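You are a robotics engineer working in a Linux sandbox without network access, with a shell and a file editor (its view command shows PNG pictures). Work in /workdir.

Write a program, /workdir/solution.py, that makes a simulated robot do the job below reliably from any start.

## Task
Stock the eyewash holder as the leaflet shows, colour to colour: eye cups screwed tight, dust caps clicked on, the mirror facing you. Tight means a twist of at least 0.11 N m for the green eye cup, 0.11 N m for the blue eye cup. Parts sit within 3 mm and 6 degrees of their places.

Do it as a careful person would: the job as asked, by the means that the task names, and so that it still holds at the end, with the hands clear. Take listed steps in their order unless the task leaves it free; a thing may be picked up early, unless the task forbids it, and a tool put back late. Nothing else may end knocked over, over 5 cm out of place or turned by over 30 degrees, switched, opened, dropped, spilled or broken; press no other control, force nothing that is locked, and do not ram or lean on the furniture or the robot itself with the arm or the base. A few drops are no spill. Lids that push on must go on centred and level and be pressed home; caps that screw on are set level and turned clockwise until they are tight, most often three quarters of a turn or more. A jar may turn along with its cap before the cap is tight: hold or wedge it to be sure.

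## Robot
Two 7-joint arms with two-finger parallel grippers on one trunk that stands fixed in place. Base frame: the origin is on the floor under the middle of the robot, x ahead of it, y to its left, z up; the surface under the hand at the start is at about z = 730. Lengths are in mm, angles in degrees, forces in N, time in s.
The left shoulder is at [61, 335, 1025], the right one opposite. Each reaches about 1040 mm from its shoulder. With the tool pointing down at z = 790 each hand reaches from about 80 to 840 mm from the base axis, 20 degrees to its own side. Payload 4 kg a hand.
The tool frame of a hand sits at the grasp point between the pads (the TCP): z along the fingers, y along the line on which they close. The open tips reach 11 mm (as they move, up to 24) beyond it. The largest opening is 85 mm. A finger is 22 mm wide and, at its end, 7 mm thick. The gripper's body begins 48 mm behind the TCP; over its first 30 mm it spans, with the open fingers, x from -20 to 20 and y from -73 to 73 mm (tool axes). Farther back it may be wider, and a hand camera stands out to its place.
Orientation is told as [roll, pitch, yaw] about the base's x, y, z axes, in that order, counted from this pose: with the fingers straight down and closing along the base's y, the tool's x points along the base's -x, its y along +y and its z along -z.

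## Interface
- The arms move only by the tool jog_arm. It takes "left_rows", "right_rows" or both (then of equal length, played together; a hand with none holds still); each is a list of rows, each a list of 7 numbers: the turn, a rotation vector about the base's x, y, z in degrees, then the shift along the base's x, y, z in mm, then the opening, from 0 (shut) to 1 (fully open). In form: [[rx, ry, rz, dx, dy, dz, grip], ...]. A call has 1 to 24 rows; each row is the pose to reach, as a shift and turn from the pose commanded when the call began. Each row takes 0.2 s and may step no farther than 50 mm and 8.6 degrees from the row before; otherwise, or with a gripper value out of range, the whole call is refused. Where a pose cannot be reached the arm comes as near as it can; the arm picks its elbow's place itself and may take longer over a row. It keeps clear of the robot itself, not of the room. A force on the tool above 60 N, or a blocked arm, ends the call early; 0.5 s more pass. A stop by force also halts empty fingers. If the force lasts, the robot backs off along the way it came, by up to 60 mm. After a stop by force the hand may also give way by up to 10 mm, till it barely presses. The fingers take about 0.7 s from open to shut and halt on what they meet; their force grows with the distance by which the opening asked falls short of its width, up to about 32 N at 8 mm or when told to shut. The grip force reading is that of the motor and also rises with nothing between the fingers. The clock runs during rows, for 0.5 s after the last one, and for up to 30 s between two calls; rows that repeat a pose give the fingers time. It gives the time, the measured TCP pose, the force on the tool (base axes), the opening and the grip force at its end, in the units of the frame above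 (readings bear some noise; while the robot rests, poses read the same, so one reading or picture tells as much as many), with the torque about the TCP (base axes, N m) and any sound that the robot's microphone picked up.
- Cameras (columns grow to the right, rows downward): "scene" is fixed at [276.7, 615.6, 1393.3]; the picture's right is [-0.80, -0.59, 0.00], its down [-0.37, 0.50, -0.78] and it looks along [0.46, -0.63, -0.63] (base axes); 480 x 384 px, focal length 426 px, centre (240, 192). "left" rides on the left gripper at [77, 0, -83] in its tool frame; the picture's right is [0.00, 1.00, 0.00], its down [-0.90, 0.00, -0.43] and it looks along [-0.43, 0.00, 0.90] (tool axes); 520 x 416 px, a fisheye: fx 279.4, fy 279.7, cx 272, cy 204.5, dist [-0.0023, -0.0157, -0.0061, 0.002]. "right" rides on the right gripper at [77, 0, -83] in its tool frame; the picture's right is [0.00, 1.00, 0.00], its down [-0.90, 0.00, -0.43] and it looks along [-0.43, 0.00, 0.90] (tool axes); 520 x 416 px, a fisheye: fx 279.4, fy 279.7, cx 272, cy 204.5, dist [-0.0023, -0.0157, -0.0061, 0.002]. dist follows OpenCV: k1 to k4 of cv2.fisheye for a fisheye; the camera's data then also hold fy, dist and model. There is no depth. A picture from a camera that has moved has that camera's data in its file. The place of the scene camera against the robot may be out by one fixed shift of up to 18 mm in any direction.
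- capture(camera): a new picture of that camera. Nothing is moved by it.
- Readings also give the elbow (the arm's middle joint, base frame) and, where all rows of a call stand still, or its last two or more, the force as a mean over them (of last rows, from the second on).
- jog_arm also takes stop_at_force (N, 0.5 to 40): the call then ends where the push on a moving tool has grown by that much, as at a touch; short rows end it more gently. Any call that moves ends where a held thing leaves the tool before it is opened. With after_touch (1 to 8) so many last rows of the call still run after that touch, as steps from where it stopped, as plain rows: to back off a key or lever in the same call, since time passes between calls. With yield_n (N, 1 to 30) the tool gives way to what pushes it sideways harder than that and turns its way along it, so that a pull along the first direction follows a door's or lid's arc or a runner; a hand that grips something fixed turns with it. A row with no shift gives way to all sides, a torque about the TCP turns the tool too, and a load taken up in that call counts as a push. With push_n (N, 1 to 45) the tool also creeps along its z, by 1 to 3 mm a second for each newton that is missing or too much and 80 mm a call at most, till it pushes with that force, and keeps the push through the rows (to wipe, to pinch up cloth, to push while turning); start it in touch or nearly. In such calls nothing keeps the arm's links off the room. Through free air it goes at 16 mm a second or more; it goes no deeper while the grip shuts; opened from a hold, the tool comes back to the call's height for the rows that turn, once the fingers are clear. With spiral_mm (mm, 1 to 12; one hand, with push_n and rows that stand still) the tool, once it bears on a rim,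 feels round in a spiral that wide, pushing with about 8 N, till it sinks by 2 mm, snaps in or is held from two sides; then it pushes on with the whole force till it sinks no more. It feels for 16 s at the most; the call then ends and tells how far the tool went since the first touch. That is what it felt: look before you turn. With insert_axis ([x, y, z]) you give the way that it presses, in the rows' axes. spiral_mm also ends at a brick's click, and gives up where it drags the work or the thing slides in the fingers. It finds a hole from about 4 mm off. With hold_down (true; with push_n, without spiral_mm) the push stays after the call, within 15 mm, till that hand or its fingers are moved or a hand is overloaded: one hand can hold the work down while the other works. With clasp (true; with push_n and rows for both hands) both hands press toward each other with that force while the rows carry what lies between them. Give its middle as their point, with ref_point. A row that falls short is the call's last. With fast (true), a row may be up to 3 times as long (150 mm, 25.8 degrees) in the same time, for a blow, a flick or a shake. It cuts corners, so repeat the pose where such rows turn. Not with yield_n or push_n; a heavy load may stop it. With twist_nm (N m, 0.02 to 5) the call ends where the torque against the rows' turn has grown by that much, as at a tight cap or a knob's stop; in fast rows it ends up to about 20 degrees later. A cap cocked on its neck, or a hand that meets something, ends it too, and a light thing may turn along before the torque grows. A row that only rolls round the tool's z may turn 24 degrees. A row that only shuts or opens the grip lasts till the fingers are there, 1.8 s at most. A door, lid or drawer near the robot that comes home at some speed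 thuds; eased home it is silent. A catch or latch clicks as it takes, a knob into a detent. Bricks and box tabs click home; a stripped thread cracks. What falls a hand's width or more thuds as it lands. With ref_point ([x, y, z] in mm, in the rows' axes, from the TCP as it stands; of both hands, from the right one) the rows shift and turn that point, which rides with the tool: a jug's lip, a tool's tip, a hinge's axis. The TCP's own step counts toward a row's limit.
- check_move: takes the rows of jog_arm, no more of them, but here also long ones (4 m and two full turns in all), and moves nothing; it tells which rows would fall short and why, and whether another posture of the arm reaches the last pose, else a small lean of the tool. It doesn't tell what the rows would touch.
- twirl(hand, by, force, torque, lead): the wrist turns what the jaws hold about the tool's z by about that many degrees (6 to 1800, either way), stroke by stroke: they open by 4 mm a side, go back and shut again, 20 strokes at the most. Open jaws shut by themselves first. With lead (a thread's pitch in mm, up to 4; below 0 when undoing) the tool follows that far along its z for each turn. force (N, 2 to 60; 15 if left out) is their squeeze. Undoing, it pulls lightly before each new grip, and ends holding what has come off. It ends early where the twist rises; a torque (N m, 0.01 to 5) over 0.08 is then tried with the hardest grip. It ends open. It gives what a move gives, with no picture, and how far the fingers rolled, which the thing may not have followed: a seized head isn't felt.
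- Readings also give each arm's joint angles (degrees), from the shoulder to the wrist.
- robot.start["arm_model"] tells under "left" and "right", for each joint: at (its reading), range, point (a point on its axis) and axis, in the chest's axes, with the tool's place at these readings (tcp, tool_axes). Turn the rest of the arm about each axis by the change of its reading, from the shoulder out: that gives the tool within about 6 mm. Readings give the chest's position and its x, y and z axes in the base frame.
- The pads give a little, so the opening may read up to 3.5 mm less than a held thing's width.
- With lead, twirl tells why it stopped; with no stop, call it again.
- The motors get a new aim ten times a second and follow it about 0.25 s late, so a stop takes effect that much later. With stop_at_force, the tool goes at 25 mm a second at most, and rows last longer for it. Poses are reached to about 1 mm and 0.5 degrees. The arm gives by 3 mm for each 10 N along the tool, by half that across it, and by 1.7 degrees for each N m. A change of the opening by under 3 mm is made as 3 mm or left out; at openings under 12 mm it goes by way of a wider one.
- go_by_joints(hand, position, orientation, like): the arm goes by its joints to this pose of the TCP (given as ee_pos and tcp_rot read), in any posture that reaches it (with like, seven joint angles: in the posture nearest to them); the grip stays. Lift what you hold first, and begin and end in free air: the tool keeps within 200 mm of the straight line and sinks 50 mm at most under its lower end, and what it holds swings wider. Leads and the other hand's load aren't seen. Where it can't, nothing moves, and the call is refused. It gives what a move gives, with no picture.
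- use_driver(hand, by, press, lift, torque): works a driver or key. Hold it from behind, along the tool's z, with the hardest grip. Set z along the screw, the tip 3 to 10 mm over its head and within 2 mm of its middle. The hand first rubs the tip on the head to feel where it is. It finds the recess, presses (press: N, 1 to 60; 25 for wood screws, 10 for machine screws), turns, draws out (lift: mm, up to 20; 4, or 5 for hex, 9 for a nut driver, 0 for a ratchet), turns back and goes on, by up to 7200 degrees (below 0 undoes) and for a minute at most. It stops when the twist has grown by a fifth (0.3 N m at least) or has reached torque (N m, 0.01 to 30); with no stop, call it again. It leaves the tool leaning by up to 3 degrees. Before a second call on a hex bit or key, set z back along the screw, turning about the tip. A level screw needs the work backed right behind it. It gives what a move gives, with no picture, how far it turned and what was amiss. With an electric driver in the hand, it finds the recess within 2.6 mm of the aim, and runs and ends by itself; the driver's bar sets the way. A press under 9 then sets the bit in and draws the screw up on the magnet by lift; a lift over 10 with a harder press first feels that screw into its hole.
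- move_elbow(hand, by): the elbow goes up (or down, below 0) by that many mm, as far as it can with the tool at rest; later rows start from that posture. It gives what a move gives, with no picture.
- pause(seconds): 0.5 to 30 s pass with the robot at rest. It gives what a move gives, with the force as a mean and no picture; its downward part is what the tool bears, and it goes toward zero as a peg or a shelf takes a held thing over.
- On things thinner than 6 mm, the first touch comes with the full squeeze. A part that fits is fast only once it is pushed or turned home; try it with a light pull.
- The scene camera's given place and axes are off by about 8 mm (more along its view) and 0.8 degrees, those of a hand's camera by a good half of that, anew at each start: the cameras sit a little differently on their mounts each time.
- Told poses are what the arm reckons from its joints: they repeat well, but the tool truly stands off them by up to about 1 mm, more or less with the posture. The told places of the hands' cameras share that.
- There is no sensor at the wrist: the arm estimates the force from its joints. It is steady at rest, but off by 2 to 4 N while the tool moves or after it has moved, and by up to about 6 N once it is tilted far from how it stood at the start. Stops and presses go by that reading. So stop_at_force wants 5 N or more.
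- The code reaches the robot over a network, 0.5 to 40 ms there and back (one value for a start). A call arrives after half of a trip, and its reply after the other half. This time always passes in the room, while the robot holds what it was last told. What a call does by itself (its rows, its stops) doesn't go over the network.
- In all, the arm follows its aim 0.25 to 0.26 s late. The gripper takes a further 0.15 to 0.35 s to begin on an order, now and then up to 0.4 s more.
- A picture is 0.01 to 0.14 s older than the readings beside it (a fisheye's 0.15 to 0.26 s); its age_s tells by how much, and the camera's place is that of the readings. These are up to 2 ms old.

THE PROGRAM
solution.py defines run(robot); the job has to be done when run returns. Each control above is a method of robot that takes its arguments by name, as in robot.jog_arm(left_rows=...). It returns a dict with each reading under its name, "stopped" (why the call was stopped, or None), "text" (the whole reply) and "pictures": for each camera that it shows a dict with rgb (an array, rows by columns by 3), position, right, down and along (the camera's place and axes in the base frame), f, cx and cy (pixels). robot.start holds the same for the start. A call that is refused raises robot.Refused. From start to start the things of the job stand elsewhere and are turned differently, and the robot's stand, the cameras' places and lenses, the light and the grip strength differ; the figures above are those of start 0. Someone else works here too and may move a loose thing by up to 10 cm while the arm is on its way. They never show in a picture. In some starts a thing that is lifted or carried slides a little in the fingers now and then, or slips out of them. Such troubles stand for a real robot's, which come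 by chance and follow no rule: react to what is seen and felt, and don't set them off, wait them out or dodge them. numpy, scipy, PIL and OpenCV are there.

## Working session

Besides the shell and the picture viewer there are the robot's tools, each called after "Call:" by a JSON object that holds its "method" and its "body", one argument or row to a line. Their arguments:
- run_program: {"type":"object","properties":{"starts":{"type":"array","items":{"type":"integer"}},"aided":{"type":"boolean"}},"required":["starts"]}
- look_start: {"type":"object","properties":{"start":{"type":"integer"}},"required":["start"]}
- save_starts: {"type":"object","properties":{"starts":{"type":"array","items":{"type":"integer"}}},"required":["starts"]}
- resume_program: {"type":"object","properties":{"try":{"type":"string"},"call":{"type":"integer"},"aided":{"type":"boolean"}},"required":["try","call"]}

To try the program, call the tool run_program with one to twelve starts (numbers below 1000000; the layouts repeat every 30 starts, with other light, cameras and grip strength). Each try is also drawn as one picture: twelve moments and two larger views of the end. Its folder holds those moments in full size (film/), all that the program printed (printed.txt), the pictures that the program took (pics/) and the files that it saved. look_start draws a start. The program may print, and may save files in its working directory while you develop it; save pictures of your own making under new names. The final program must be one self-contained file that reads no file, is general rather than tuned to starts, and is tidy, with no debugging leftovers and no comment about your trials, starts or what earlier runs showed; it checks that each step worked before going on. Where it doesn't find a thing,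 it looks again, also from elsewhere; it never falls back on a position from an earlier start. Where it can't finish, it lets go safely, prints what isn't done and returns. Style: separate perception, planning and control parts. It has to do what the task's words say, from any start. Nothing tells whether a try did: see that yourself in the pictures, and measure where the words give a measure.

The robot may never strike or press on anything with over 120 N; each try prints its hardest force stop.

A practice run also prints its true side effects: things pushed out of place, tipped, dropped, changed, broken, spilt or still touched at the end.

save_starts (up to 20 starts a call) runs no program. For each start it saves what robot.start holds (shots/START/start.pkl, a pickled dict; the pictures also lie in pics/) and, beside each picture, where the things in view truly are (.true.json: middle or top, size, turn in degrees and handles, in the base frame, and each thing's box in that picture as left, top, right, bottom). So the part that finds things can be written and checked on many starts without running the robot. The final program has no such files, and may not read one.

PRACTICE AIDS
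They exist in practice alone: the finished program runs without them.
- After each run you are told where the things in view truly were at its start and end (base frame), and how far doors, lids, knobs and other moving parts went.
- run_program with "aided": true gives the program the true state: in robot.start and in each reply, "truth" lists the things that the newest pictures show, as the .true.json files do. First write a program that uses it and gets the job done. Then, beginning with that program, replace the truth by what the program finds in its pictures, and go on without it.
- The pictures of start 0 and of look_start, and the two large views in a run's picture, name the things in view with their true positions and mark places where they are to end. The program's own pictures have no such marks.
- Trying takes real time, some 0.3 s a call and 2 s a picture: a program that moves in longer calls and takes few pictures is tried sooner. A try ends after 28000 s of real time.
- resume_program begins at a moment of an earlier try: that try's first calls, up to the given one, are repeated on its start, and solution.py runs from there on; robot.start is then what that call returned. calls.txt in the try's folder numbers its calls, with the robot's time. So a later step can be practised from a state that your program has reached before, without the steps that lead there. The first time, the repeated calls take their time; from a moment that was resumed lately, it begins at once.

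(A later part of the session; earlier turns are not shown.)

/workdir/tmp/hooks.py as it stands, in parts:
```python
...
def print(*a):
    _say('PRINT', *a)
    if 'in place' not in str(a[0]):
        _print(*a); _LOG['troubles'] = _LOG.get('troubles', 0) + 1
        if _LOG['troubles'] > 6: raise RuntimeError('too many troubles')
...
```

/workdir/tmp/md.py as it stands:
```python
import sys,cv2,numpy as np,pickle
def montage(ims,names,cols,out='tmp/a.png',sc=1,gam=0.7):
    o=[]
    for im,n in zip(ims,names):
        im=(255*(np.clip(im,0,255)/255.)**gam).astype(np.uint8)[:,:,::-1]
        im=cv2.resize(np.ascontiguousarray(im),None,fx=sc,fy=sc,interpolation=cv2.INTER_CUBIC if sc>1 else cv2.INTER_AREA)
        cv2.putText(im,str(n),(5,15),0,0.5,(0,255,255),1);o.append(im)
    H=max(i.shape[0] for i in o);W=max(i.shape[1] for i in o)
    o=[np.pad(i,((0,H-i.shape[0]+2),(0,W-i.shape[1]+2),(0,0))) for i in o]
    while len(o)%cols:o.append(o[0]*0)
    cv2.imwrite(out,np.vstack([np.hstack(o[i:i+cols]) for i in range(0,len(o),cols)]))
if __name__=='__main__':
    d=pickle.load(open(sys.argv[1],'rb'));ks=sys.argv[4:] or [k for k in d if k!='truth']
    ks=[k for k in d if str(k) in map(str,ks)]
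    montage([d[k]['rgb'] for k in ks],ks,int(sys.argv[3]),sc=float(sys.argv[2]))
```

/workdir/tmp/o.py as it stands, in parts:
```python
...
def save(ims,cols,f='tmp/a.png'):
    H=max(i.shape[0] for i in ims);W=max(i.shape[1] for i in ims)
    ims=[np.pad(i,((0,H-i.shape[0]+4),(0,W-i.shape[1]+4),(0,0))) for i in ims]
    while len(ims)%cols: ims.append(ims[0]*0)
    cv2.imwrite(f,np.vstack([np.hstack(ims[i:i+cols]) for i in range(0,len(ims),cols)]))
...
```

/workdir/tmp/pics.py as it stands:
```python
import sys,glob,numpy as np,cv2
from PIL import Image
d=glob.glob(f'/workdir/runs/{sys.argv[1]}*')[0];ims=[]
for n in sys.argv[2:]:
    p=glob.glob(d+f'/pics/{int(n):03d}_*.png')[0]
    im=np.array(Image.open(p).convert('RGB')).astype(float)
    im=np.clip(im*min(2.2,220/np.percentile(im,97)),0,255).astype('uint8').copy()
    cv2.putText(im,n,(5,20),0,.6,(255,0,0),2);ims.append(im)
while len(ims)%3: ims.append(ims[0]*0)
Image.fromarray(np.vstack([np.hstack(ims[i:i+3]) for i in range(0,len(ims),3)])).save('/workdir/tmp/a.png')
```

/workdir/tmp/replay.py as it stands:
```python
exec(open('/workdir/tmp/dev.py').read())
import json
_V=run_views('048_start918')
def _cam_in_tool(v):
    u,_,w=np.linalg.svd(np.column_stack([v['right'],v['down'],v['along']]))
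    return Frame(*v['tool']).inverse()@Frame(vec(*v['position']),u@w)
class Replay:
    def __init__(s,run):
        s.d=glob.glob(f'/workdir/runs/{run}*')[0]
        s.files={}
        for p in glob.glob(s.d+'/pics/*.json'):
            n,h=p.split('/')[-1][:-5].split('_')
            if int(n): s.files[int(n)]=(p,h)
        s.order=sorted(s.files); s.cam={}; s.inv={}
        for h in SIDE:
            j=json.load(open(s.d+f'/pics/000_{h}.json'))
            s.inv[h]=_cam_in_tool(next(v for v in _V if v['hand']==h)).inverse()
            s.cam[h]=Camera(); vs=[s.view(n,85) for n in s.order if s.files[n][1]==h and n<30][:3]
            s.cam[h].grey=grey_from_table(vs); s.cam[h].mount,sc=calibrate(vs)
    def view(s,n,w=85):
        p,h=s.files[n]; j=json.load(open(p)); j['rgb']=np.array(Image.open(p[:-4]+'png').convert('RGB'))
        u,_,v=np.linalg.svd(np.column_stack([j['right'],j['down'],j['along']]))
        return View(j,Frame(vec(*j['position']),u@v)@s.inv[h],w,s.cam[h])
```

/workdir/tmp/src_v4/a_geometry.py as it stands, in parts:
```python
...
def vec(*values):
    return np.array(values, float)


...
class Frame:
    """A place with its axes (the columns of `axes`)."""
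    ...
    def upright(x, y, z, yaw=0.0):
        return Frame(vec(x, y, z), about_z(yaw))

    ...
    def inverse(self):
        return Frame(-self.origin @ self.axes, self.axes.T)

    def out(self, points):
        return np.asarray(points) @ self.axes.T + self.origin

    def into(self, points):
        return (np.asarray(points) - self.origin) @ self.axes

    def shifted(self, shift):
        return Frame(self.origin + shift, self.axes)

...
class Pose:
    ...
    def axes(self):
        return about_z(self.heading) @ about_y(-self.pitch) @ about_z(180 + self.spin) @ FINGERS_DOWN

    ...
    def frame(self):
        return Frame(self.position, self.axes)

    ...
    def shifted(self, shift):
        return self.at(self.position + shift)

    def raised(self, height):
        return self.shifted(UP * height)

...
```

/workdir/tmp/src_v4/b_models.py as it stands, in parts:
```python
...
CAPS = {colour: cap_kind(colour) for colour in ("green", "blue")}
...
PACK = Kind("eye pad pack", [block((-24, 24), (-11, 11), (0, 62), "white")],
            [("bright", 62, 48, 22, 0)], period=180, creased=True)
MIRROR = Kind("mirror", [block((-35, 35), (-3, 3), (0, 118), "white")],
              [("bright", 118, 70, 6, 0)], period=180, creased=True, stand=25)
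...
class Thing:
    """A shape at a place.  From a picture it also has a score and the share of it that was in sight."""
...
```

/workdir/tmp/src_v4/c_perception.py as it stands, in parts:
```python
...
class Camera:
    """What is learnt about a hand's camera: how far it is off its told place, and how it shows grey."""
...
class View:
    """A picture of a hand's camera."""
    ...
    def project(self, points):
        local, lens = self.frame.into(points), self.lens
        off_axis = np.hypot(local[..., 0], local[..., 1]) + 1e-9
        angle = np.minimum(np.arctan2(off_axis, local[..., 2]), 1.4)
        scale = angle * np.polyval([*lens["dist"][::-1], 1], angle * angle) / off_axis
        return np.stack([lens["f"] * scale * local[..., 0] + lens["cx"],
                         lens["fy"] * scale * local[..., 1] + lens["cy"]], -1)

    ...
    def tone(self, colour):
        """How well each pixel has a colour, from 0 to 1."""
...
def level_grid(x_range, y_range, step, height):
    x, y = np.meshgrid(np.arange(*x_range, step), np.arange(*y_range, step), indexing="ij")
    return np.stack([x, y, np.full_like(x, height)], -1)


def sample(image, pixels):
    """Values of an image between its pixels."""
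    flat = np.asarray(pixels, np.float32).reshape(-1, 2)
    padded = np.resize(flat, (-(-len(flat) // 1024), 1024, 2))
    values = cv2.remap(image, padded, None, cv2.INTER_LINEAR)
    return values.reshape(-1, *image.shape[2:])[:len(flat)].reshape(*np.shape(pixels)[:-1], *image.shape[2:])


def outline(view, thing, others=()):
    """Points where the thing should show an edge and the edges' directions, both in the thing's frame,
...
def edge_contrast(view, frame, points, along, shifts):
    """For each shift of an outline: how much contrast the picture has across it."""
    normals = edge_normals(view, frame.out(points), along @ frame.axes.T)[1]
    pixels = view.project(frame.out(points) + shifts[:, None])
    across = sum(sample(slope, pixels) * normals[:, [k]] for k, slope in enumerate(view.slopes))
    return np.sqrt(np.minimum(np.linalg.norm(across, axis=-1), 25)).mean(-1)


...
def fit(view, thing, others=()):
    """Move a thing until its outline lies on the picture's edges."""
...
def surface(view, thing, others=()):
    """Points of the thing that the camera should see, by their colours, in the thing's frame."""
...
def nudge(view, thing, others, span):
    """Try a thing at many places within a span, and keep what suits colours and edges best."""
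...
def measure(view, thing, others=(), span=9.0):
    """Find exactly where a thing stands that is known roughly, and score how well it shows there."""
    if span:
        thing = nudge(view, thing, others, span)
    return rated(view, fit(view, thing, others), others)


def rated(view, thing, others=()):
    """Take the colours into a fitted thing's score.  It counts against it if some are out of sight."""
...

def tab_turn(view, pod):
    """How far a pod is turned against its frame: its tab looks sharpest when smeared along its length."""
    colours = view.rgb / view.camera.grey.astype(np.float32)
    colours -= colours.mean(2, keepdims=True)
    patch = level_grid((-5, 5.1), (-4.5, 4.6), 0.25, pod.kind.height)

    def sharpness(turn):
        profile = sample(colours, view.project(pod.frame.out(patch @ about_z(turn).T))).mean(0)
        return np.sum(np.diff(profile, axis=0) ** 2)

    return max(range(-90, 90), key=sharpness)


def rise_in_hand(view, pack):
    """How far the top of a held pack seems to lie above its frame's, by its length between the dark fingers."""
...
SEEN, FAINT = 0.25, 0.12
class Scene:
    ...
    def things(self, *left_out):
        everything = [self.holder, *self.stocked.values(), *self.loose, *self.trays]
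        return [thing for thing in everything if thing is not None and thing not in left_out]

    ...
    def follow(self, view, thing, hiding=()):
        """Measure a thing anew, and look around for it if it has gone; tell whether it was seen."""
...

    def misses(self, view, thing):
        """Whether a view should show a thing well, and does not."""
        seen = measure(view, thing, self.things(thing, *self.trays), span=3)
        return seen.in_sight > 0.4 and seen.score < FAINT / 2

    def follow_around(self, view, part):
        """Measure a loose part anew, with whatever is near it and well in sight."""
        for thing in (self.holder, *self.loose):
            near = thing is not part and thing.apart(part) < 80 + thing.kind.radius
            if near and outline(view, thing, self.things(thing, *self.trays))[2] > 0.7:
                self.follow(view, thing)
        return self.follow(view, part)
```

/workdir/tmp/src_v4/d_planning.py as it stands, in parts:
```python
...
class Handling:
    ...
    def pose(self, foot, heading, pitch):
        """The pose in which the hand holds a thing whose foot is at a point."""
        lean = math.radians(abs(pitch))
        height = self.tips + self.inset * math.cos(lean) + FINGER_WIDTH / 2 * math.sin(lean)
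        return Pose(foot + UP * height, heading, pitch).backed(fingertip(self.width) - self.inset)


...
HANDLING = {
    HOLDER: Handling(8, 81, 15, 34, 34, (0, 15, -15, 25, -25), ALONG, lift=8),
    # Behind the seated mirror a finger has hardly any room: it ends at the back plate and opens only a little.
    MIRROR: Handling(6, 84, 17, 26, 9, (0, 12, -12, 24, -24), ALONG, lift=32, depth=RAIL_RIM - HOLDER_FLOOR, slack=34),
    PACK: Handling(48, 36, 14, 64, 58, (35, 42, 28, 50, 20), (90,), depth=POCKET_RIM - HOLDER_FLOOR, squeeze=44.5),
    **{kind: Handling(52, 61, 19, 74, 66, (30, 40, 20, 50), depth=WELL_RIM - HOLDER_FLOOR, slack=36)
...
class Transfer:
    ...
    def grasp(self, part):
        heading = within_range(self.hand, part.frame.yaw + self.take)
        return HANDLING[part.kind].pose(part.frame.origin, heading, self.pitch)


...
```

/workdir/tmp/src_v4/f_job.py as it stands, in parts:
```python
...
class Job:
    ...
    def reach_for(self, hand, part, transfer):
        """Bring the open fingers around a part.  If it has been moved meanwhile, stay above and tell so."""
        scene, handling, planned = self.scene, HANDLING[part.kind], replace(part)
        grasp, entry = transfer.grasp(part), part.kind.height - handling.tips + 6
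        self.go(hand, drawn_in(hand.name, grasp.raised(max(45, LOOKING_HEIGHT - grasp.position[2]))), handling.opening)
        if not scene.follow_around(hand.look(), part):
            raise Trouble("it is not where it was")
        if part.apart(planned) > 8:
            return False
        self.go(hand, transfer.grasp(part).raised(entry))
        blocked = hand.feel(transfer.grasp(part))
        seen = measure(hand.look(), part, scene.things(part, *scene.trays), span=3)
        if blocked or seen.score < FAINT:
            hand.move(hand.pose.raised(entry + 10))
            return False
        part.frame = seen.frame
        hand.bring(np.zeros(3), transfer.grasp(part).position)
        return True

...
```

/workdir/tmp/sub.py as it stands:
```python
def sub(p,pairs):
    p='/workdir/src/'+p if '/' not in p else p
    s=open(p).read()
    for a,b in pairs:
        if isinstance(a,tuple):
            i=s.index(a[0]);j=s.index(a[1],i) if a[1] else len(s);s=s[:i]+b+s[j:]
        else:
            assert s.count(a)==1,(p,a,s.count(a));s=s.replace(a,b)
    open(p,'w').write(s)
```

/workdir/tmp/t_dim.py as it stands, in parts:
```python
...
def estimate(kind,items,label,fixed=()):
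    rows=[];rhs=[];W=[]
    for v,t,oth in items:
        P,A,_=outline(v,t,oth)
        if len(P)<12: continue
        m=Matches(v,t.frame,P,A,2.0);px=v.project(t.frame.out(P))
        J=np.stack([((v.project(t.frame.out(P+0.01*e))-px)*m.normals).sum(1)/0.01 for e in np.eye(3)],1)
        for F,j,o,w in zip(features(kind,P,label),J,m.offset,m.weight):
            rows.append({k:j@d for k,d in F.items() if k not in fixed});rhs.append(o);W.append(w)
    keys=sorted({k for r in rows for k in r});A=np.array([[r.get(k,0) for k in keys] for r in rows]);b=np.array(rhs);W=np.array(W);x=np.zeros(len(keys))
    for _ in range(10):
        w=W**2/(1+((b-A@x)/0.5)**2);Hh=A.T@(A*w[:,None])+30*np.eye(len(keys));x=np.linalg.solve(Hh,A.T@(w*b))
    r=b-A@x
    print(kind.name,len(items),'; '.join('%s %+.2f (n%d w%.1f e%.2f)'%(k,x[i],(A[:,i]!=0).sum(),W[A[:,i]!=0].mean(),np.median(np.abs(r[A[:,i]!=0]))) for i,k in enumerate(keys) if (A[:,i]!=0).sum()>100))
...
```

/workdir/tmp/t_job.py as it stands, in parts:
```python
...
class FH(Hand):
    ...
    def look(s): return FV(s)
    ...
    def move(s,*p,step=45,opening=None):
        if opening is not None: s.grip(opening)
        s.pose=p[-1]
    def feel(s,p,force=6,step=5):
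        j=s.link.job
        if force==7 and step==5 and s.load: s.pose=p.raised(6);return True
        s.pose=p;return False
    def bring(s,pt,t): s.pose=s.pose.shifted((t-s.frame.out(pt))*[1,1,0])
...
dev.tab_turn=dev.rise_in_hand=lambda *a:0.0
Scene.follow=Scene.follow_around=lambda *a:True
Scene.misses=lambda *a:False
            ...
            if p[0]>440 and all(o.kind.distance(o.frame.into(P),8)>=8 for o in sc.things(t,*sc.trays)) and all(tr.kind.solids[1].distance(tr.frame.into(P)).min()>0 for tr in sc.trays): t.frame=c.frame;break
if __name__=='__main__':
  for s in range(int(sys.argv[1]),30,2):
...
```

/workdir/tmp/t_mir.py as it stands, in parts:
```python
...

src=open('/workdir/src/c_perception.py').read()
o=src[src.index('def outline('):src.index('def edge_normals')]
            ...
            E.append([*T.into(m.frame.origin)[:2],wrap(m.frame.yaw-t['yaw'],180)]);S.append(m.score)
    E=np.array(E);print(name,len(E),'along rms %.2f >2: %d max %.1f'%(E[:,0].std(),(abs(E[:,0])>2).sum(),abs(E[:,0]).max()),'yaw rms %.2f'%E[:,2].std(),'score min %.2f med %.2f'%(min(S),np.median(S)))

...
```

View /workdir/tmp/a.png

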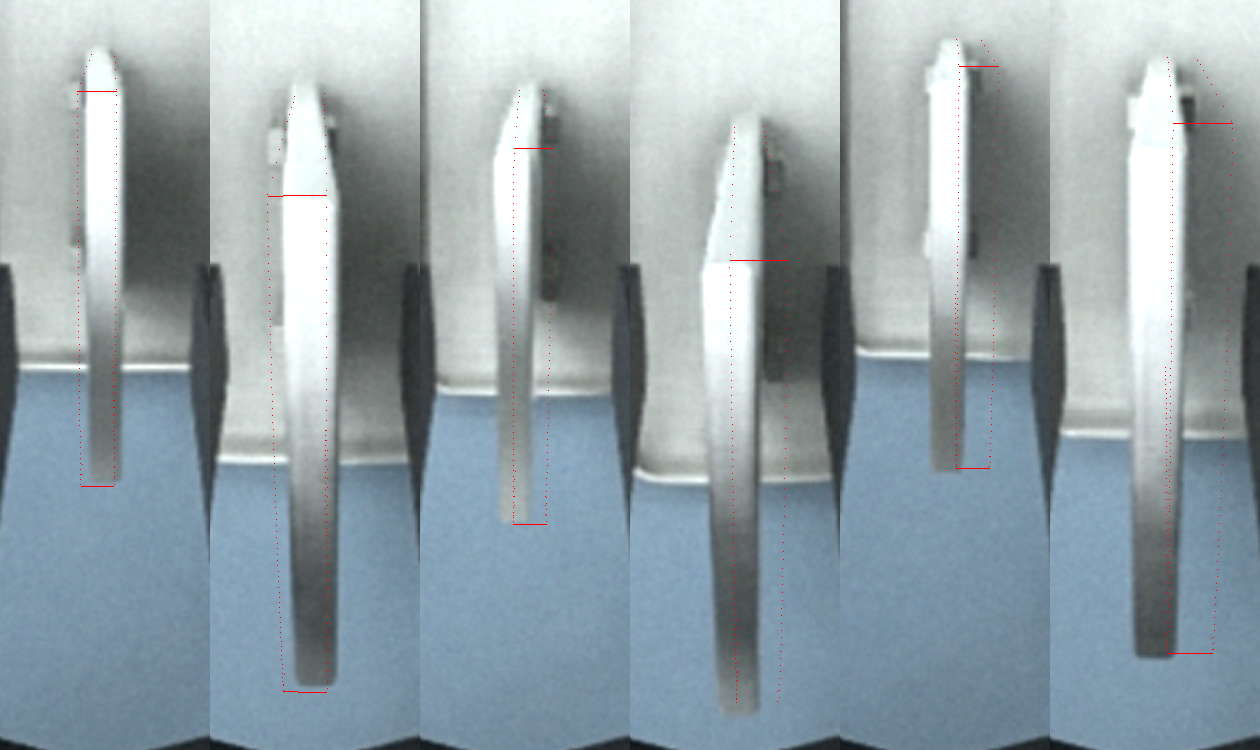

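```bash
cd /workdir && ls shots | tr '\n' ' '; ls shots/3 shots/3/pics; python -c "
import json,glob
j=json.load(open(glob.glob('/workdir/shots/3/pics/*scene*.true.json')[0]));print(str(j)[:100]);print([t for t in (j if isinstance(j,list) else j['things']) if t['name']=='mirror'])"; sed -n 225,372p src/d_planning.py
```

```text
0 1 10 109 11 12 13 139 14 15 16 169 17 18 19 199 2 20 21 22 229 23 24 25 259 26 27 28 29 3 4 49 5 6 7 79 8 9 shots/3:
pics
start.pkl

shots/3/pics:
000_left.json
000_left.png
000_left.true.json
000_right.json
000_right.png
000_right.true.json
000_scene.json
000_scene.png
000_scene.true.json
{'time_s': 0.0, 'things': [{'name': 'eyewash holder', 'centre': [558.0, 47.0, 786.0], 'size': [300.0
[{'name': 'mirror', 'centre': [617.0, 300.0, 793.0], 'size': [70.0, 6.0, 118.0], 'yaw': -89.0, 'tilt': 2, 'foot_top_z': [734.0, 852.0], 'box': [121, 232, 157, 280]}]
    for height in (0, 20, 45):
        gap = clearance(pose.raised(height), opening, things, limit=gap)
    return math.inf if gap < 0.4 else 4 * effort + 24 / gap


@dataclass(frozen=True)
class Transfer:
    """The way to move a part: by which hand, at what pitch, and the bearings for taking and for putting."""
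    hand: str
    pitch: float
    take: float
    put: float
    cost: float

    def grasp(self, part):
        heading = within_range(self.hand, part.frame.yaw + self.take)
        return HANDLING[part.kind].pose(part.frame.origin, heading, self.pitch)


def plan_transfer(hand, part, seat, things):
    """The easiest way for a hand to bring a part to a seat, or None."""
    handling = HANDLING[part.kind]

    def cost(frame, bearing, pitch, opening, rise):
        pose = handling.pose(frame.origin, within_range(hand, frame.yaw + bearing), pitch)
        return grasp_cost(hand, pose, opening, things, rise) + abs(pose.heading + 20 * SIDE[hand]) / 200

    best = None
    for rank, pitch in enumerate(handling.pitches):
        bearings = handling.bearings or range(0, 360, 15)
        put = {b: cost(seat, b, pitch, handling.release, handling.depth + handling.slack) for b in bearings}
        take = {b: cost(part.frame, b, pitch, handling.opening, 16) for b in bearings}
        pairs = zip(bearings, bearings) if handling.bearings else [(min(take, key=take.get), min(put, key=put.get))]
        for a, b in pairs:
            total = take[a] + put[b] + 0.4 * rank
            if total < (best.cost if best else math.inf):
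                best = Transfer(hand, pitch, a, b, total)
    return best


def choose_part(parts, slot, seat, things):
    """The part to take for a slot, and how.

    The hand on the part's side is preferred; a cup is for the hand on its bottle's side.
    """
    options = []
    for part in parts:
        others = [thing for thing in things if thing is not part]
        hands = sorted(SIDE, key=lambda name: -SIDE[name] * part.frame.origin[1])
        if slot.kind in CUPS.values():
            hands = [name for name in SIDE if SIDE[name] * slot.seat.origin[0] < 0]
        transfer = next(filter(None, (plan_transfer(hand, part, seat, others) for hand in hands)), None)
        if transfer:
            options.append((transfer.cost + np.linalg.norm(part.frame.origin - seat.origin) / 40, part, transfer))
    if not options:
        raise Trouble("no hand can bring it to its place")
    return min(options, key=lambda option: option[0])[1:]


def steadying_poses(hand, bottle):
    """The poses by which a hand comes to hold a bottle from the front, under the hand that turns its cup.

    The first one swings the fingers outward, so that the wrist stays bent while they come up.
    """
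    side = SIDE[hand]
    hold = Pose(bottle.frame.origin + UP * 72, -25 * side, 58, -180 * side)
    near = hold.backed(75)
    return Pose(near.position + vec(-30, 150 * side, 80), 35 * side, 35, -130 * side), near, hold


def viewing_pose(hand, holder):
    """A pose from which a hand's camera looks into the holder from the front."""
    return drawn_in(hand, Pose(holder.frame.out(vec(0, -70, 225)), 0, 35))


def free_spot(hand, load, start, trays, things):
    """A pose near the present one that stands the load on a bare part of the table."""
    front = min(tray.frame.origin[0] for tray in trays) - TRAY.high[1] + 40
    spots = level_grid((front, 850), (-450, 451), 15.0, TABLE).reshape(-1, 3)
    gaps = np.min([(np.abs(thing.frame.into(spots) - thing.kind.middle) - thing.kind.high + thing.kind.middle)
                   [:, :2].max(1) for thing in things], 0)
    costs = np.linalg.norm(spots - start.position, axis=1) / 8 - np.minimum(gaps, 75)
    for i in np.argsort(costs):
        pose = load.pose_for(spots[i], within_range(hand, start.heading))
        if gaps[i] > load.kind.high[0] + 10 and grasp_cost(hand, pose, HANDLING[load.kind].opening, things, 50) < 7:
            return pose
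    raise Trouble("there is no room to put it down")


def footprint_gaps(places, obstacles):
    """For each place of the holder (x, y, yaw): its gap to some points on the table."""
    turn = np.radians(places[:, 2:])
    x, y = obstacles[:, 0] - places[:, :1], obstacles[:, 1] - places[:, 1:2]
    beyond = np.abs([x * np.cos(turn) + y * np.sin(turn), y * np.cos(turn) - x * np.sin(turn)])
    return (beyond - HOLDER.high[:2, None, None]).max(0).min(1)


def plan_holder_move(holder, trays, loose):
    """How to bring the holder between the trays, facing the robot: a hand and its poses.

    Gives None if it stands well already.
    """
    handling, here = HANDLING[HOLDER], vec(*holder.frame.origin[:2], holder.frame.yaw)
    obstacles = np.vstack([thing.frame.out(thing.kind.skin(14.0)[0]) for thing in (*trays, *loose)])
    obstacles = np.unique(np.round(obstacles[:, :2] / 5), axis=0) * 5
    front = min(tray.frame.origin[0] for tray in trays) - TRAY.high[1]
    wanted = vec(max(580, front + 40), np.mean([tray.frame.origin[1] for tray in trays]) / 2, -90)
    goals = wanted + level_grid((-20, 41), (-100, 101), 10.0, 0.0).reshape(-1, 3)
    merits = np.minimum(footprint_gaps(goals, obstacles), 28) - np.linalg.norm(goals - wanted, axis=1) / 5
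    goal = goals[merits.argmax()]
    if np.linalg.norm((here - goal)[:2]) < 25 and abs(wrap(here[2] + 90)) < 6:
        return None

    def gap(path):
        places = np.vstack([np.linspace(a, b, 2 + int(np.abs(b - a).max() / 8)) for a, b in zip(path, path[1:])])
        gaps = footprint_gaps(places, obstacles)
        return 30.0 if gaps.min() > 30 else gaps.min() + 0.1 * np.minimum(gaps, 30).mean() - 3

    def carry(path):
        """The least strained way of holding the plate all along a path."""
        for pitch, hand, bearing in itertools.product(handling.pitches, SIDE, handling.bearings):
            turned = within_range(hand, here[2] + bearing) - here[2]
            way = [handling.pose(Frame.upright(x, y, TABLE, yaw).out(vec(0, np.mean(PLATE), 0)), yaw + turned, pitch)
                   for x, y, yaw in path]
            if all(strain(hand, pose.raised(40)) <= 1 for pose in way):
                effort = max(strain(hand, a.toward(b, share).raised(rise)) for a, b in zip(way, way[1:])
                             for share in np.linspace(0, 1, 7) for rise in (0, 40))
                yield 8 * effort + abs(pitch) / 8, hand, way

    short_way, paths = wrap(-90 - here[2]), []
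    pivots = level_grid((goal[0] - 20, here[0] + 41), (goal[1] - 80, goal[1] + 81), 20.0, 0.0).reshape(-1, 3)
    for turn in (short_way, short_way - math.copysign(360, short_way)):
        end = vec(*goal[:2], here[2] + turn)
        paths += [[here, end]] + [[here, vec(x, y, here[2]), vec(x, y, end[2]), end]
                                  for x, y, _ in (here, goal, *pivots)]
    gaps = [gap(path) for path in paths]
    costs = [np.linalg.norm(np.diff(path, axis=0), axis=1).sum() / 60 - room for path, room in zip(paths, gaps)]
    best = (math.inf, None, None)
    for i in np.argsort(costs):
        if gaps[i] > 2 and costs[i] < best[0] - 3:
            for effort, hand, way in sorted(carry(paths[i]), key=lambda option: option[0]):
                if costs[i] + effort < best[0] and passable(hand, way, handling.opening, loose, None, 8):
                    best = (costs[i] + effort, hand, way)
    if best[1] is None:
        raise Trouble("there is no room to turn the holder")
    return best[1:]
```

```bash
cd /workdir && cat > tmp/t_mir2_gather.py <<'E'
exec(open('/workdir/tmp/replay.py').read())
cases=[]
for d in sorted(glob.glob('/workdir/runs/037_*')+glob.glob('/workdir/runs/040_*')+glob.glob('/workdir/runs/049_*')+glob.glob('/workdir/runs/05[01]_*')):
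    run=d.split('/')[-1]; st=int(run.split('start')[1])
    ts=[t for f in glob.glob(f'/workdir/shots/{st%30}/pics/*.true.json') for t in json.load(open(f))['things'] if t['name']=='mirror']
    if not ts: print('no truth',run); continue
    t=ts[0]; T=Frame.upright(*t['centre'][:2],734,t['yaw']); R=Replay(run); got=[]
    for n in R.order:
        j=json.load(open(R.files[n][0]))
        if n>150 and np.linalg.norm(vec(*j['position'])[:2]-T.origin[:2])<130 and j['position'][2]<1030:
            v=R.view(n,26)
            if np.linalg.norm((v.tool.origin-T.origin)[:2])<25: got.append(n)
    for k,n in enumerate(got[:2]):
        v=R.view(n,26); cases.append((run,n,k,v.lens,(v.tool.origin,v.tool.axes),v.camera.mount,v.camera.grey,(T.origin,T.axes)))
R=Replay('050_start942');T=Frame.upright(616,248,734,-99)
for k,n in enumerate((422,426,1072,1076)):
    v=R.view(n,26); cases.append(('050_start942',n,k%2,v.lens,(v.tool.origin,v.tool.axes),v.camera.mount,v.camera.grey,((T@Frame.upright(0,3.5,0)).origin,T.axes)))
pickle.dump(cases,open('/workdir/tmp/mir2.pkl','wb')); print(len(cases))
E
OMP_NUM_THREADS=1 python tmp/t_mir2_gather.py
cat > tmp/t_mir2.py <<'E'
exec(open('/workdir/tmp/dev.py').read())
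C=[(r,n,k,View(l,Frame(*tool),26,Camera(m,g)),Frame(*T)) for r,n,k,l,tool,m,g,T in pickle.load(open('/workdir/tmp/mir2.pkl','rb'))]
def along_scan(view,thing,others,span):
    points,along,_=outline(view,thing,others)
    ends=np.abs(along[:,1])>0.9
    if ends.sum()<4: return thing
    shifts=np.arange(-span,span+.1,0.25)[:,None]*thing.frame.axes[:,0]
    return Thing(thing.kind,thing.frame.shifted(shifts[edge_contrast(view,thing.frame,points[ends],along[ends],shifts).argmax()]))
def new(view,thing,others,span):
    thing=fit(view,nudge(view,thing,others,span),others)
    return rated(view,fit(view,along_scan(view,thing,others,1.5*span),others),others)
def multi(view,thing,others,span):
    thing=fit(view,nudge(view,thing,others,span),others)
    return rated(view,max((fit(view,Thing(MIRROR,thing.frame@Frame.upright(d,0,0)),others) for d in np.arange(-1.5*span,1.5*span+.1,1.5)),key=lambda t:t.score),others)
if __name__=='__main__':
  for name in sys.argv[1:]:
    f=globals()[name]; rng=np.random.default_rng(0); t0=time.time()
    for kk,span,w in ((0,9,7),(1,3,1.5)):
        E=[];W=[]
        for r,n,k,v,T in C:
            if k!=kk: continue
            for _ in range(5):
                m=f(v,Thing(MIRROR,T@Frame.upright(rng.uniform(-w,w),rng.uniform(-w,w)*.5,0,rng.uniform(-1.5,1.5))),(),span)
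                E.append(T.into(m.frame.origin)[0]);W.append((r[-3:],round(float(E[-1]),1)))
        E=np.array(E); print(name,kk,len(E),'rms %.2f'%np.sqrt((E**2).mean()),'bad',(abs(E)>2.2).sum(),[w for w,e in zip(W,E) if abs(e)>2.2][:14],'%.0fs'%(time.time()-t0))
E
export OMP_NUM_THREADS=1; python tmp/t_mir2.py measure new & python tmp/t_mir2.py multi; wait
```

```text
108
measure 0 270 rms 1.09 bad 7 [('909', 2.7), ('912', 7.4), ('932', 2.6), ('942', 6.4), ('942', 6.6), ('942', -2.5), ('942', -2.5)] 7s
measure 1 270 rms 0.82 bad 2 [('942', -2.7), ('942', -2.7)] 15s
new 0 270 rms 0.67 bad 0 [] 11s
new 1 270 rms 0.84 bad 5 [('942', -2.7), ('942', -2.7), ('942', -2.7), ('942', -2.7), ('942', -2.7)] 23s
multi 0 270 rms 1.32 bad 6 [('909', 2.7), ('909', 2.7), ('909', 2.7), ('909', 2.7), ('909', 2.7), ('946', 14.8)] 76s
multi 1 270 rms 0.95 bad 0 [] 111s
```

```bash
cd /workdir && python - <<'E'
import sys; sys.path.insert(0,'tmp')
from sub import sub
sub('c_perception.py',[
("def tab_turn(view, pod):",
'''def between_its_ends(view, mirror):
    """Slide the mirror lengthwise to where both ends of its top show best; its long edges would fit anywhere."""
    points, along, _ = outline(view, mirror)
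    ends = np.abs(along[:, 1]) > 0.9
    if len(set(np.sign(points[ends, 0]))) < 2:
        return mirror
    shifts = np.arange(-14, 14.1, 0.25)[:, None] * mirror.frame.axes[:, 0]
    contrast = edge_contrast(view, mirror.frame, points[ends], along[ends], shifts)
    return fit(view, Thing(MIRROR, mirror.frame.shifted(shifts[contrast.argmax()])))


def tab_turn(view, pod):'''),
("""        return self.follow(view, part)
""","""        seen = self.follow(view, part)
        if seen and part.kind is MIRROR:
            part.frame = between_its_ends(view, part).frame
        return seen
"""),
])
E
python - <<'E'
s=open('/workdir/tmp/t_mir2.py').read()
s=s.replace("if __name__","def fin(view,thing,others,span):\n    m=measure(view,thing,others,span)\n    return between_its_ends(view,m) if span>5 else m\nif __name__").replace("(0,9,7)","(0,9,11)").replace("range(5)","range(10)")
open('/workdir/tmp/t_mir2.py','w').write(s)
E
export OMP_NUM_THREADS=1; python tmp/t_mir2.py fin & python tmp/t_mir2.py measure; wait
```

```text
measure 0 540 rms 2.10 bad 27 [('905', -2.3), ('909', 2.7), ('909', 2.7), ('911', -4.4), ('913', 7.3), ('913', 7.3), ('916', 4.0), ('922', 17.5), ('922', 16.2), ('925', 9.8), ('928', -3.9), ('937', 7.1), ('938', -3.2), ('938', -3.1)] 15s
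measure 1 540 rms 0.80 bad 1 [('942', -2.7)] 31s
fin 0 540 rms 1.72 bad 6 [('922', 17.4), ('922', 17.4), ('937', 8.3), ('946', 18.5), ('946', 18.4), ('942', -2.5)] 25s
fin 1 540 rms 0.80 bad 1 [('942', -2.7)] 41s
```

```bash
cd /workdir && cat > tmp/t_pack_replay.py <<'E'
exec(open('/workdir/tmp/replay.py').read())
for run in sys.argv[1:]:
    R=Replay(run); st=int(run.split('start')[1]); out=[]; H=HANDLING[PACK]
    for n in R.order[-75:]:
        v=R.view(n,47.5); z=v.tool.axes[:,2]; pitch=math.degrees(math.acos(-z[2]))
        if v.tool.origin[2]>930: continue
        p=H.pose(np.zeros(3),0,round(pitch)); grip=p.frame.inverse()@Frame.upright(0,0,0,-90)
        th=Thing(PACK,v.tool@grip); 
        if sample(v.tone('white'),v.project(th.frame.out(level_grid((-15,16),(-5,6),5.,62).reshape(-1,3)))).mean()<.5: continue
        out.append('%d%s z%.0f r%.1f'%(n,R.files[n][1][0],th.frame.origin[2]-761,rise_in_hand(v,th)))
    print(run,' | '.join(out))
E
OMP_NUM_THREADS=1 python tmp/t_pack_replay.py 049_start929 050_start936 050_start940 050_start941 051_start946 051_start945 051_start944
```

```text
049_start929 401r z69 r-28.5 | 436r z69 r-92.6 | 472r z70 r-86.7 | 512l z68 r-31.0 | 550l z69 r-89.9 | 622l z69 r-95.6 | 652l z69 r13.7 | 656l z-27 r13.5 | 663l z-27 r-4.9 | 667l z89 r-4.9 | 674l z12 r-8.0 | 678l z-1 r-7.9 | 703l z69 r12.9 | 707l z-32 r-2.0 | 715l z-32 r-4.2 | 719l z89 r-4.3 | 727l z12 r-4.4 | 735l z-8 r-4.4 | 738l z-24 r-4.0 | 742l z27 r-51.7 | 746r z71 r11.8 | 750r z-26 r11.6 | 754r z-26 r-4.5 | 760r z89 r-4.6 | 767r z13 r-4.7 | 772r z-8 r-4.5 | 775r z-22 r-4.3 | 779r z29 r-52.5
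050_start936 837r z28 r-52.3
050_start940 521l z69 r-87.9 | 611l z69 r13.3 | 615l z-27 r13.3 | 623l z-27 r-4.6 | 627l z89 r-8.6 | 631l z-1 r-8.6 | 663l z-31 r-2.1 | 670l z-30 r-4.2 | 674l z90 r-4.3 | 678l z13 r-4.4 | 683l z-7 r-4.3 | 686l z-23 r-4.1 | 694r z70 r10.5 | 698r z-26 r11.7 | 702r z-26 r-4.6 | 707r z89 r-4.2 | 711r z-1 r-4.1 | 741r z-31 r-1.8 | 746r z-31 r-3.6 | 752r z89 r-3.5 | 760r z12 r-7.1 | 764r z-1 r-7.0 | 794r z-32 r-0.0 | 798r z-32 r-2.5 | 802r z87 r-2.6 | 807r z11 r-2.3 | 812r z-9 r-2.5 | 815r z-24 r-1.7
050_start941 390r z69 r-33.4 | 422r z69 r-94.8 | 460r z69 r-94.4 | 539l z69 r-96.3 | 573l z68 r-103.5 | 652l z69 r14.5 | 656l z-28 r14.7 | 663l z-28 r-3.0 | 667l z88 r-9.8 | 671l z-2 r-9.7 | 707l z-31 r13.0 | 714l z-31 r-3.9 | 719l z88 r-4.0 | 728l z12 r-4.1 | 736l z-8 r-4.2 | 739l z-24 r-2.8 | 744l z28 r-52.0 | 750r z69 r10.1 | 754r z-27 r10.4 | 758r z-27 r-3.8 | 762r z90 r-3.8 | 767r z12 r-3.8 | 774r z-8 r-3.9 | 777r z-23 r-2.2 | 781r z27 r-51.6
051_start946 385r z69 r-30.0 | 425r z70 r-97.4 | 462r z69 r-83.9 | 497l z68 r-33.0 | 532l z69 r-89.2 | 569l z69 r-89.5 | 643l z69 r13.1 | 647l z-27 r13.5 | 654l z-27 r-4.0 | 658l z89 r-3.9 | 665l z12 r-8.1 | 670l z-2 r-7.8 | 701l z-31 r-2.1 | 705l z-32 r-3.8 | 709l z89 r-3.7 | 714l z13 r-3.7 | 722l z-7 r-3.6 | 725l z-24 r-3.4 | 729l z27 r-50.0 | 734r z70 r10.0 | 738r z-27 r10.2 | 742r z-26 r-5.2 | 746r z90 r-5.2 | 754r z13 r-5.2 | 763r z-7 r-5.2 | 766r z-22 r-5.0 | 770r z29 r-53.0
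051_start945 360r z69 r-36.1 | 397r z69 r-31.3 | 432r z69 r-96.2 | 469r z69 r-96.0 | 503l z69 r-27.0 | 642l z70 r11.7 | 646l z-27 r11.6 | 650l z-28 r-3.8 | 654l z89 r-4.0 | 663l z11 r-4.0 | 671l z-8 r-3.9 | 674l z-24 r-3.4 | 678l z27 r-51.3 | 682r z69 r12.9 | 686r z-27 r13.3 | 693r z-27 r-4.3 | 697r z89 r-4.3 | 706r z12 r-4.4 | 715r z-8 r-4.4 | 718r z-23 r-4.1 | 722r z28 r-51.9
051_start944 389r z69 r-26.8 | 425r z69 r-87.7 | 456r z70 r-87.6 | 530l z69 r-90.5 | 640l z70 r15.0 | 644l z-27 r15.1 | 651l z-27 r-5.7 | 656l z88 r-5.7 | 664l z11 r-5.6 | 672l z-9 r-5.7 | 675l z-23 r-4.3 | 679l z28 r-52.6 | 683r z70 r12.3 | 687r z-27 r12.1 | 694r z-27 r-4.0 | 700r z89 r-4.2 | 708r z12 r-4.1 | 716r z-8 r-4.1 | 719r z-23 r-3.2 | 723r z28 r-52.1
```

```bash
cd /workdir && sed -i 's/np.arange(-14, 14.1, 0.25)\[:, None\] \* mirror/np.arange(-20, 20.1, 0.25)[:, None] * mirror/' src/c_perception.py && export OMP_NUM_THREADS=1; python tmp/t_mir2.py fin; python - <<'E'
import json,glob
for run,lo,hi in (('051_start947',270,330),('051_start948',20,80)):
  for p in sorted(glob.glob(f'/workdir/runs/{run}/pics/*.json'),key=lambda p:int(p.split('/')[-1].split('_')[0])):
    n=int(p.split('/')[-1].split('_')[0]);j=json.load(open(p))
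    if lo<n<hi: print(p.split('/')[-1][:-5],[round(x) for x in j['position']],end='; ')
  print()
E
```

```text
fin 0 540 rms 1.10 bad 3 [('937', 8.3), ('946', 18.4), ('942', -2.5)] 24s
fin 1 540 rms 0.80 bad 1 [('942', -2.7)] 40s
274_right [534, -93, 843]; 279_right [534, -93, 973]; 283_right [534, -93, 842]; 287_right [533, -93, 972]; 291_right [533, -93, 842]; 295_right [533, -93, 973]; 299_right [533, -92, 842]; 306_left [623, 50, 1144]; 309_left [710, 269, 1130]; 313_left [573, 330, 1149]; 317_right [624, -50, 1144]; 320_right [712, -268, 1131]; 324_right [572, -331, 1150]; 328_right [531, -93, 973]; 
021_right [711, -269, 1132]; 025_right [572, -329, 1151]; 029_right [733, 22, 998]; 035_left [624, 51, 1145]; 039_left [711, 271, 1131]; 042_left [573, 330, 1150]; 046_right [623, -50, 1145]; 051_right [711, -272, 1131]; 054_right [573, -331, 1150]; 059_left [520, 49, 978]; 074_left [527, 18, 1066]; 078_left [919, 352, 1000]; 
```

```bash
cd /workdir && python tmp/pics.py 051_start947 279 283 $(ls runs/051_start947/pics | grep -E '^33[0-9]_right.png' | head -1 | cut -d_ -f1); cp tmp/a.png tmp/b.png; python tmp/pics.py 051_start948 7 29 35; python -c "
from PIL import Image;import numpy as np
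Image.fromarray(np.vstack([np.array(Image.open('/workdir/tmp/'+n)) for n in ('b.png','a.png')])).save('/workdir/tmp/a.png')"
```

```text
(no output)
```

View /workdir/tmp/a.png

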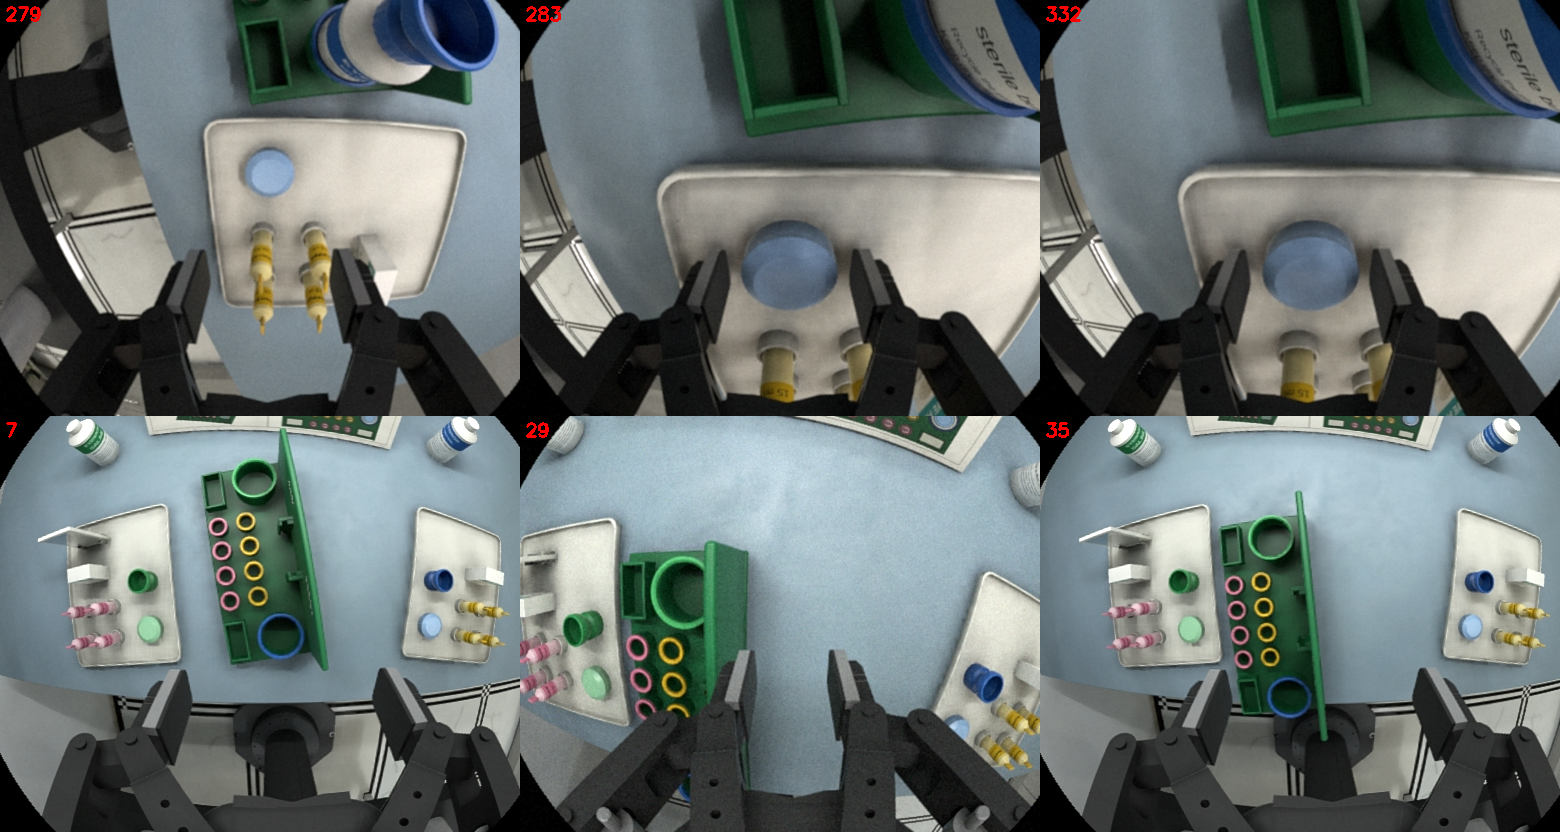

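```bash
cd /workdir && cat > tmp/t_cap.py <<'E'
exec(open('/workdir/tmp/replay.py').read())
def info(R,n,kind):
    v=R.view(n,56); t=Thing(kind,Frame.upright(*v.tool.origin[:2],734)); f=fit(v,nudge(v,t,(),3)); m=rated(v,f)
    g=surface(v,f)[kind.solids[0].colour]; px=v.project(f.frame.out(g)); sh=[np.median(sample(s,px)) for s in v.shades]
    return '%d edge %.2f score %.2f hue %.0f sat %.2f bri %.2f d %s'%(n,f.score,m.score,*sh,(f.frame.origin-t.frame.origin)[:2]),m.score
R=Replay('051_start947')
for n in (274,283,291,299,332): print(info(R,n,CAPS['blue'])[0])
out=[]
for d in sorted(glob.glob('/workdir/runs/037_*')+glob.glob('/workdir/runs/040_*')+glob.glob('/workdir/runs/049_*')+glob.glob('/workdir/runs/05[01]_*')):
    R=Replay(d.split('/')[-1]); done=set()
    for n in R.order:
        j=json.load(open(R.files[n][0])); h=R.files[n][1]
        if n>180 and j['position'][2]<852 and h not in done and R.view(n).tool.origin[2]<762:
            done.add(h); s,sc=info(R,n,CAPS['green' if h=='left' else 'blue']); out.append((sc,d[-3:],h,s))
for o in sorted(out)[:10]: print(*o[1:])
print(len(out),np.median([o[0] for o in out]))
E
OMP_NUM_THREADS=1 python tmp/t_cap.py
```

```text
274 edge 0.62 score 0.10 hue 130 sat 0.22 bri 0.65 d [-0.21  1.08]
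283 edge 0.63 score 0.12 hue 130 sat 0.22 bri 0.66 d [0.21 1.11]
291 edge 0.62 score 0.09 hue 130 sat 0.22 bri 0.64 d [0.36 1.14]
299 edge 0.62 score 0.12 hue 130 sat 0.22 bri 0.67 d [0.14 0.7 ]
332 edge 0.64 score 0.24 hue 130 sat 0.22 bri 0.76 d [0.74 0.86]
911 right 274 edge 0.12 score 0.00 hue -68 sat 0.05 bri 1.00 d [3.22 3.52]
919 left 209 edge 0.07 score 0.00 hue -75 sat 0.03 bri 0.99 d [-2.63 -4.38]
947 right 274 edge 0.62 score 0.10 hue 130 sat 0.22 bri 0.65 d [-0.21  1.08]
902 right 255 edge 0.63 score 0.14 hue 129 sat 0.21 bri 0.74 d [-0.59 -0.33]
924 left 232 edge 0.36 score 0.19 hue -143 sat 0.30 bri 0.77 d [-0.42 -0.07]
905 left 220 edge 0.48 score 0.20 hue -144 sat 0.33 bri 0.71 d [-0.63 -0.  ]
941 left 229 edge 0.49 score 0.22 hue -145 sat 0.32 bri 0.73 d [-0.75  0.26]
904 left 216 edge 0.36 score 0.23 hue -146 sat 0.33 bri 0.80 d [-1.02  0.92]
911 left 232 edge 0.41 score 0.24 hue -145 sat 0.32 bri 0.76 d [ 0.02 -0.8 ]
935 left 234 edge 0.44 score 0.24 hue -145 sat 0.33 bri 0.75 d [-0.08 -0.62]
103 0.39354005455970764
```

```bash
cd /workdir && python - <<'E'
import sys; sys.path.insert(0,'tmp')
from sub import sub
sub('c_perception.py',[
("    def misses(self, view, thing):",
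'''    def follow_closely(self, view, part):
        """Measure a part between the open fingers; tell whether it was seen.  In their shade, edges are enough."""
        others = self.things(part, *self.trays)
        seen = fit(view, nudge(view, part, others, 3), others)
        if max(rated(view, seen, others).score, seen.score / 3) < FAINT:
            return False
        part.frame = seen.frame
        return True

    def misses(self, view, thing):''')])
sub('f_job.py',[
(("        blocked = hand.feel(transfer.grasp(part))","        hand.bring(np.zeros(3), transfer.grasp(part).position)"),
'''        if hand.feel(transfer.grasp(part)) or not scene.follow_closely(hand.look(), part):
            hand.move(hand.pose.raised(entry + 10))
            return False
''')])
E
sed -i 's/Scene.follow=Scene.follow_around=/Scene.follow=Scene.follow_around=Scene.follow_closely=/' tmp/t_job.py
grep -n -i -A14 "def toppled" tmp/b_models_with_toppled.py; sed -n 12,40p src/b_models.py; grep -n "def drum" -A9 src/b_models.py; grep -n "^class Pose" -A48 src/a_geometry.py; grep -n "^class Thing" -A32 src/b_models.py
```

```text
        corners = np.vstack([bottom, top])
        self.low, self.high = corners.min(0), corners.max(0)
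        ahead = np.roll(bottom, -1, 0) - bottom
        normals = unit(np.vstack([np.cross(ahead, top - bottom), np.cross(ahead[0], ahead[1]),
                                  np.cross(ahead[0], ahead[1])]))
        anchors = np.vstack([bottom, bottom[0], top[0]])
        self.normals = normals * np.sign(((anchors - corners.mean(0)) * normals).sum(1))[:, None]
        self.offsets = (self.normals * anchors).sum(1)

    def distance(self, points):
        """Distance to the body (a little short of it off a corner), below 0 inside."""
        outside = (points @ self.normals.T - self.offsets).max(-1)
        if self.bore is None:
            return outside
        return np.maximum(outside, -(points @ self.bore.normals[:-2].T - self.bore.offsets[:-2]).max(-1))

    def entry(self, eye, rays):
        """How far each ray goes before it meets the body, and the normal of the face it meets."""
        enter, leave, face_in, _ = _span(self.normals, self.offsets, eye, rays)
        normal = self.normals[face_in]
        if self.bore is not None:
            bore_in, bore_out, _, face_out = _span(self.bore.normals[:-2], self.bore.offsets[:-2], eye, rays)
            through = (bore_in < enter) & (enter < bore_out)
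            enter = np.where(through, bore_out, enter)
            normal = np.where(through[:, None], -self.bore.normals[face_out], normal)
        return np.where((enter < leave) & (enter > 0), enter, np.inf), normal

    def edges(self, eye):
        """Both ends of every edge that could show from the eye."""
89:def drum(z, radius, colour=None, at=(0, 0), bore=None, traced=True):
90-    """An upright cylinder, or a cone if two radii are given."""
91-    lower, upper = np.broadcast_to(radius, 2)
92-    hole = bore and drum(z, bore, at=at)
93-    return Solid(_circle(*at, z[0], lower), _circle(*at, z[1], upper), colour, hole, traced)
94-
95-
96-def block(x, y, z, colour=None, wall=None, traced=True):
97-    x, y = sorted(x), sorted(y)
98-    hole = wall and block((x[0] + wall, x[1] - wall), (y[0] + wall, y[1] - wall), z)
100:class Pose:
101-    """A pose of a hand.  The fingers lean by `pitch` from straight down toward `heading`.
102-
103-    With `spin` 0 the camera is on the upper, leading side; with +-180 it is underneath.
104-    """
105-    position: np.ndarray
106-    heading: float = 0.0
107-    pitch: float = 0.0
108-    spin: float = 0.0
109-
110-    @property
111-    def axes(self):
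112-        return about_z(self.heading) @ about_y(-self.pitch) @ about_z(180 + self.spin) @ FINGERS_DOWN
113-
114-    @property
115-    def frame(self):
116-        return Frame(self.position, self.axes)
117-
118-    def at(self, position):
119-        return replace(self, position=np.array(position, float))
120-
121-    def shifted(self, shift):
122-        return self.at(self.position + shift)
123-
124-    def raised(self, height):
125-        return self.shifted(UP * height)
126-
127-    def backed(self, distance):
128-        return self.shifted(-self.axes[:, 2] * distance)
129-
130-    def toward(self, other, share):
131-        def mix(a, b):
132-            return a + (b - a) * share
133-        return Pose(mix(self.position, other.position), mix(self.heading, other.heading),
134-                    mix(self.pitch, other.pitch), mix(self.spin, other.spin))
135-
136-    def gap(self, other):
137-        """Distance and (at most) the angle on the way to another pose."""
138-        angle = math.hypot(abs(other.heading - self.heading) + abs(other.spin - self.spin),
139-                           other.pitch - self.pitch)
140-        return float(np.linalg.norm(other.position - self.position)), angle
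141-
142-
143-UPPER_ARM, FOREARM, WRIST_TO_TCP = 420.8, 314.4, 309.5
144-
145-
146-def shoulder(hand):
147-    return vec(60, 330 * SIDE[hand], 1025)
148-
266:class Thing:
267-    """A shape at a place.  From a picture it also has a score and the share of it that was in sight."""
268-    kind: Shape
269-    frame: Frame
270-    score: float = 1.0
271-    in_sight: float = 1.0
272-
273-    @property
274-    def merit(self):
275-        return self.score * float(ramp(self.in_sight, 0.1, 0.6))
276-
277-    def apart(self, other):
278-        return float(np.linalg.norm((self.frame.origin - other.frame.origin)[:2]))
279-
280-    @property
281-    def middle(self):
282-        return self.frame.out(self.kind.middle)
283-
284-    @property
285-    def top(self):
286-        return self.middle[2] + np.abs(self.frame.axes[2]) @ (self.kind.high - self.kind.middle)
287-
288-    def depth(self, eye, rays):
289-        """How far rays from an eye go before they meet the thing."""
290-        depth = np.full(len(rays), np.inf)
291-        to_middle = self.middle - eye
292-        near = to_middle @ to_middle - (rays @ to_middle) ** 2 < self.kind.radius ** 2
293-        if near.any():
294-            depth[near] = self.kind.cast(self.frame.into(eye), rays[near] @ self.frame.axes)[0]
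295-        return depth
```

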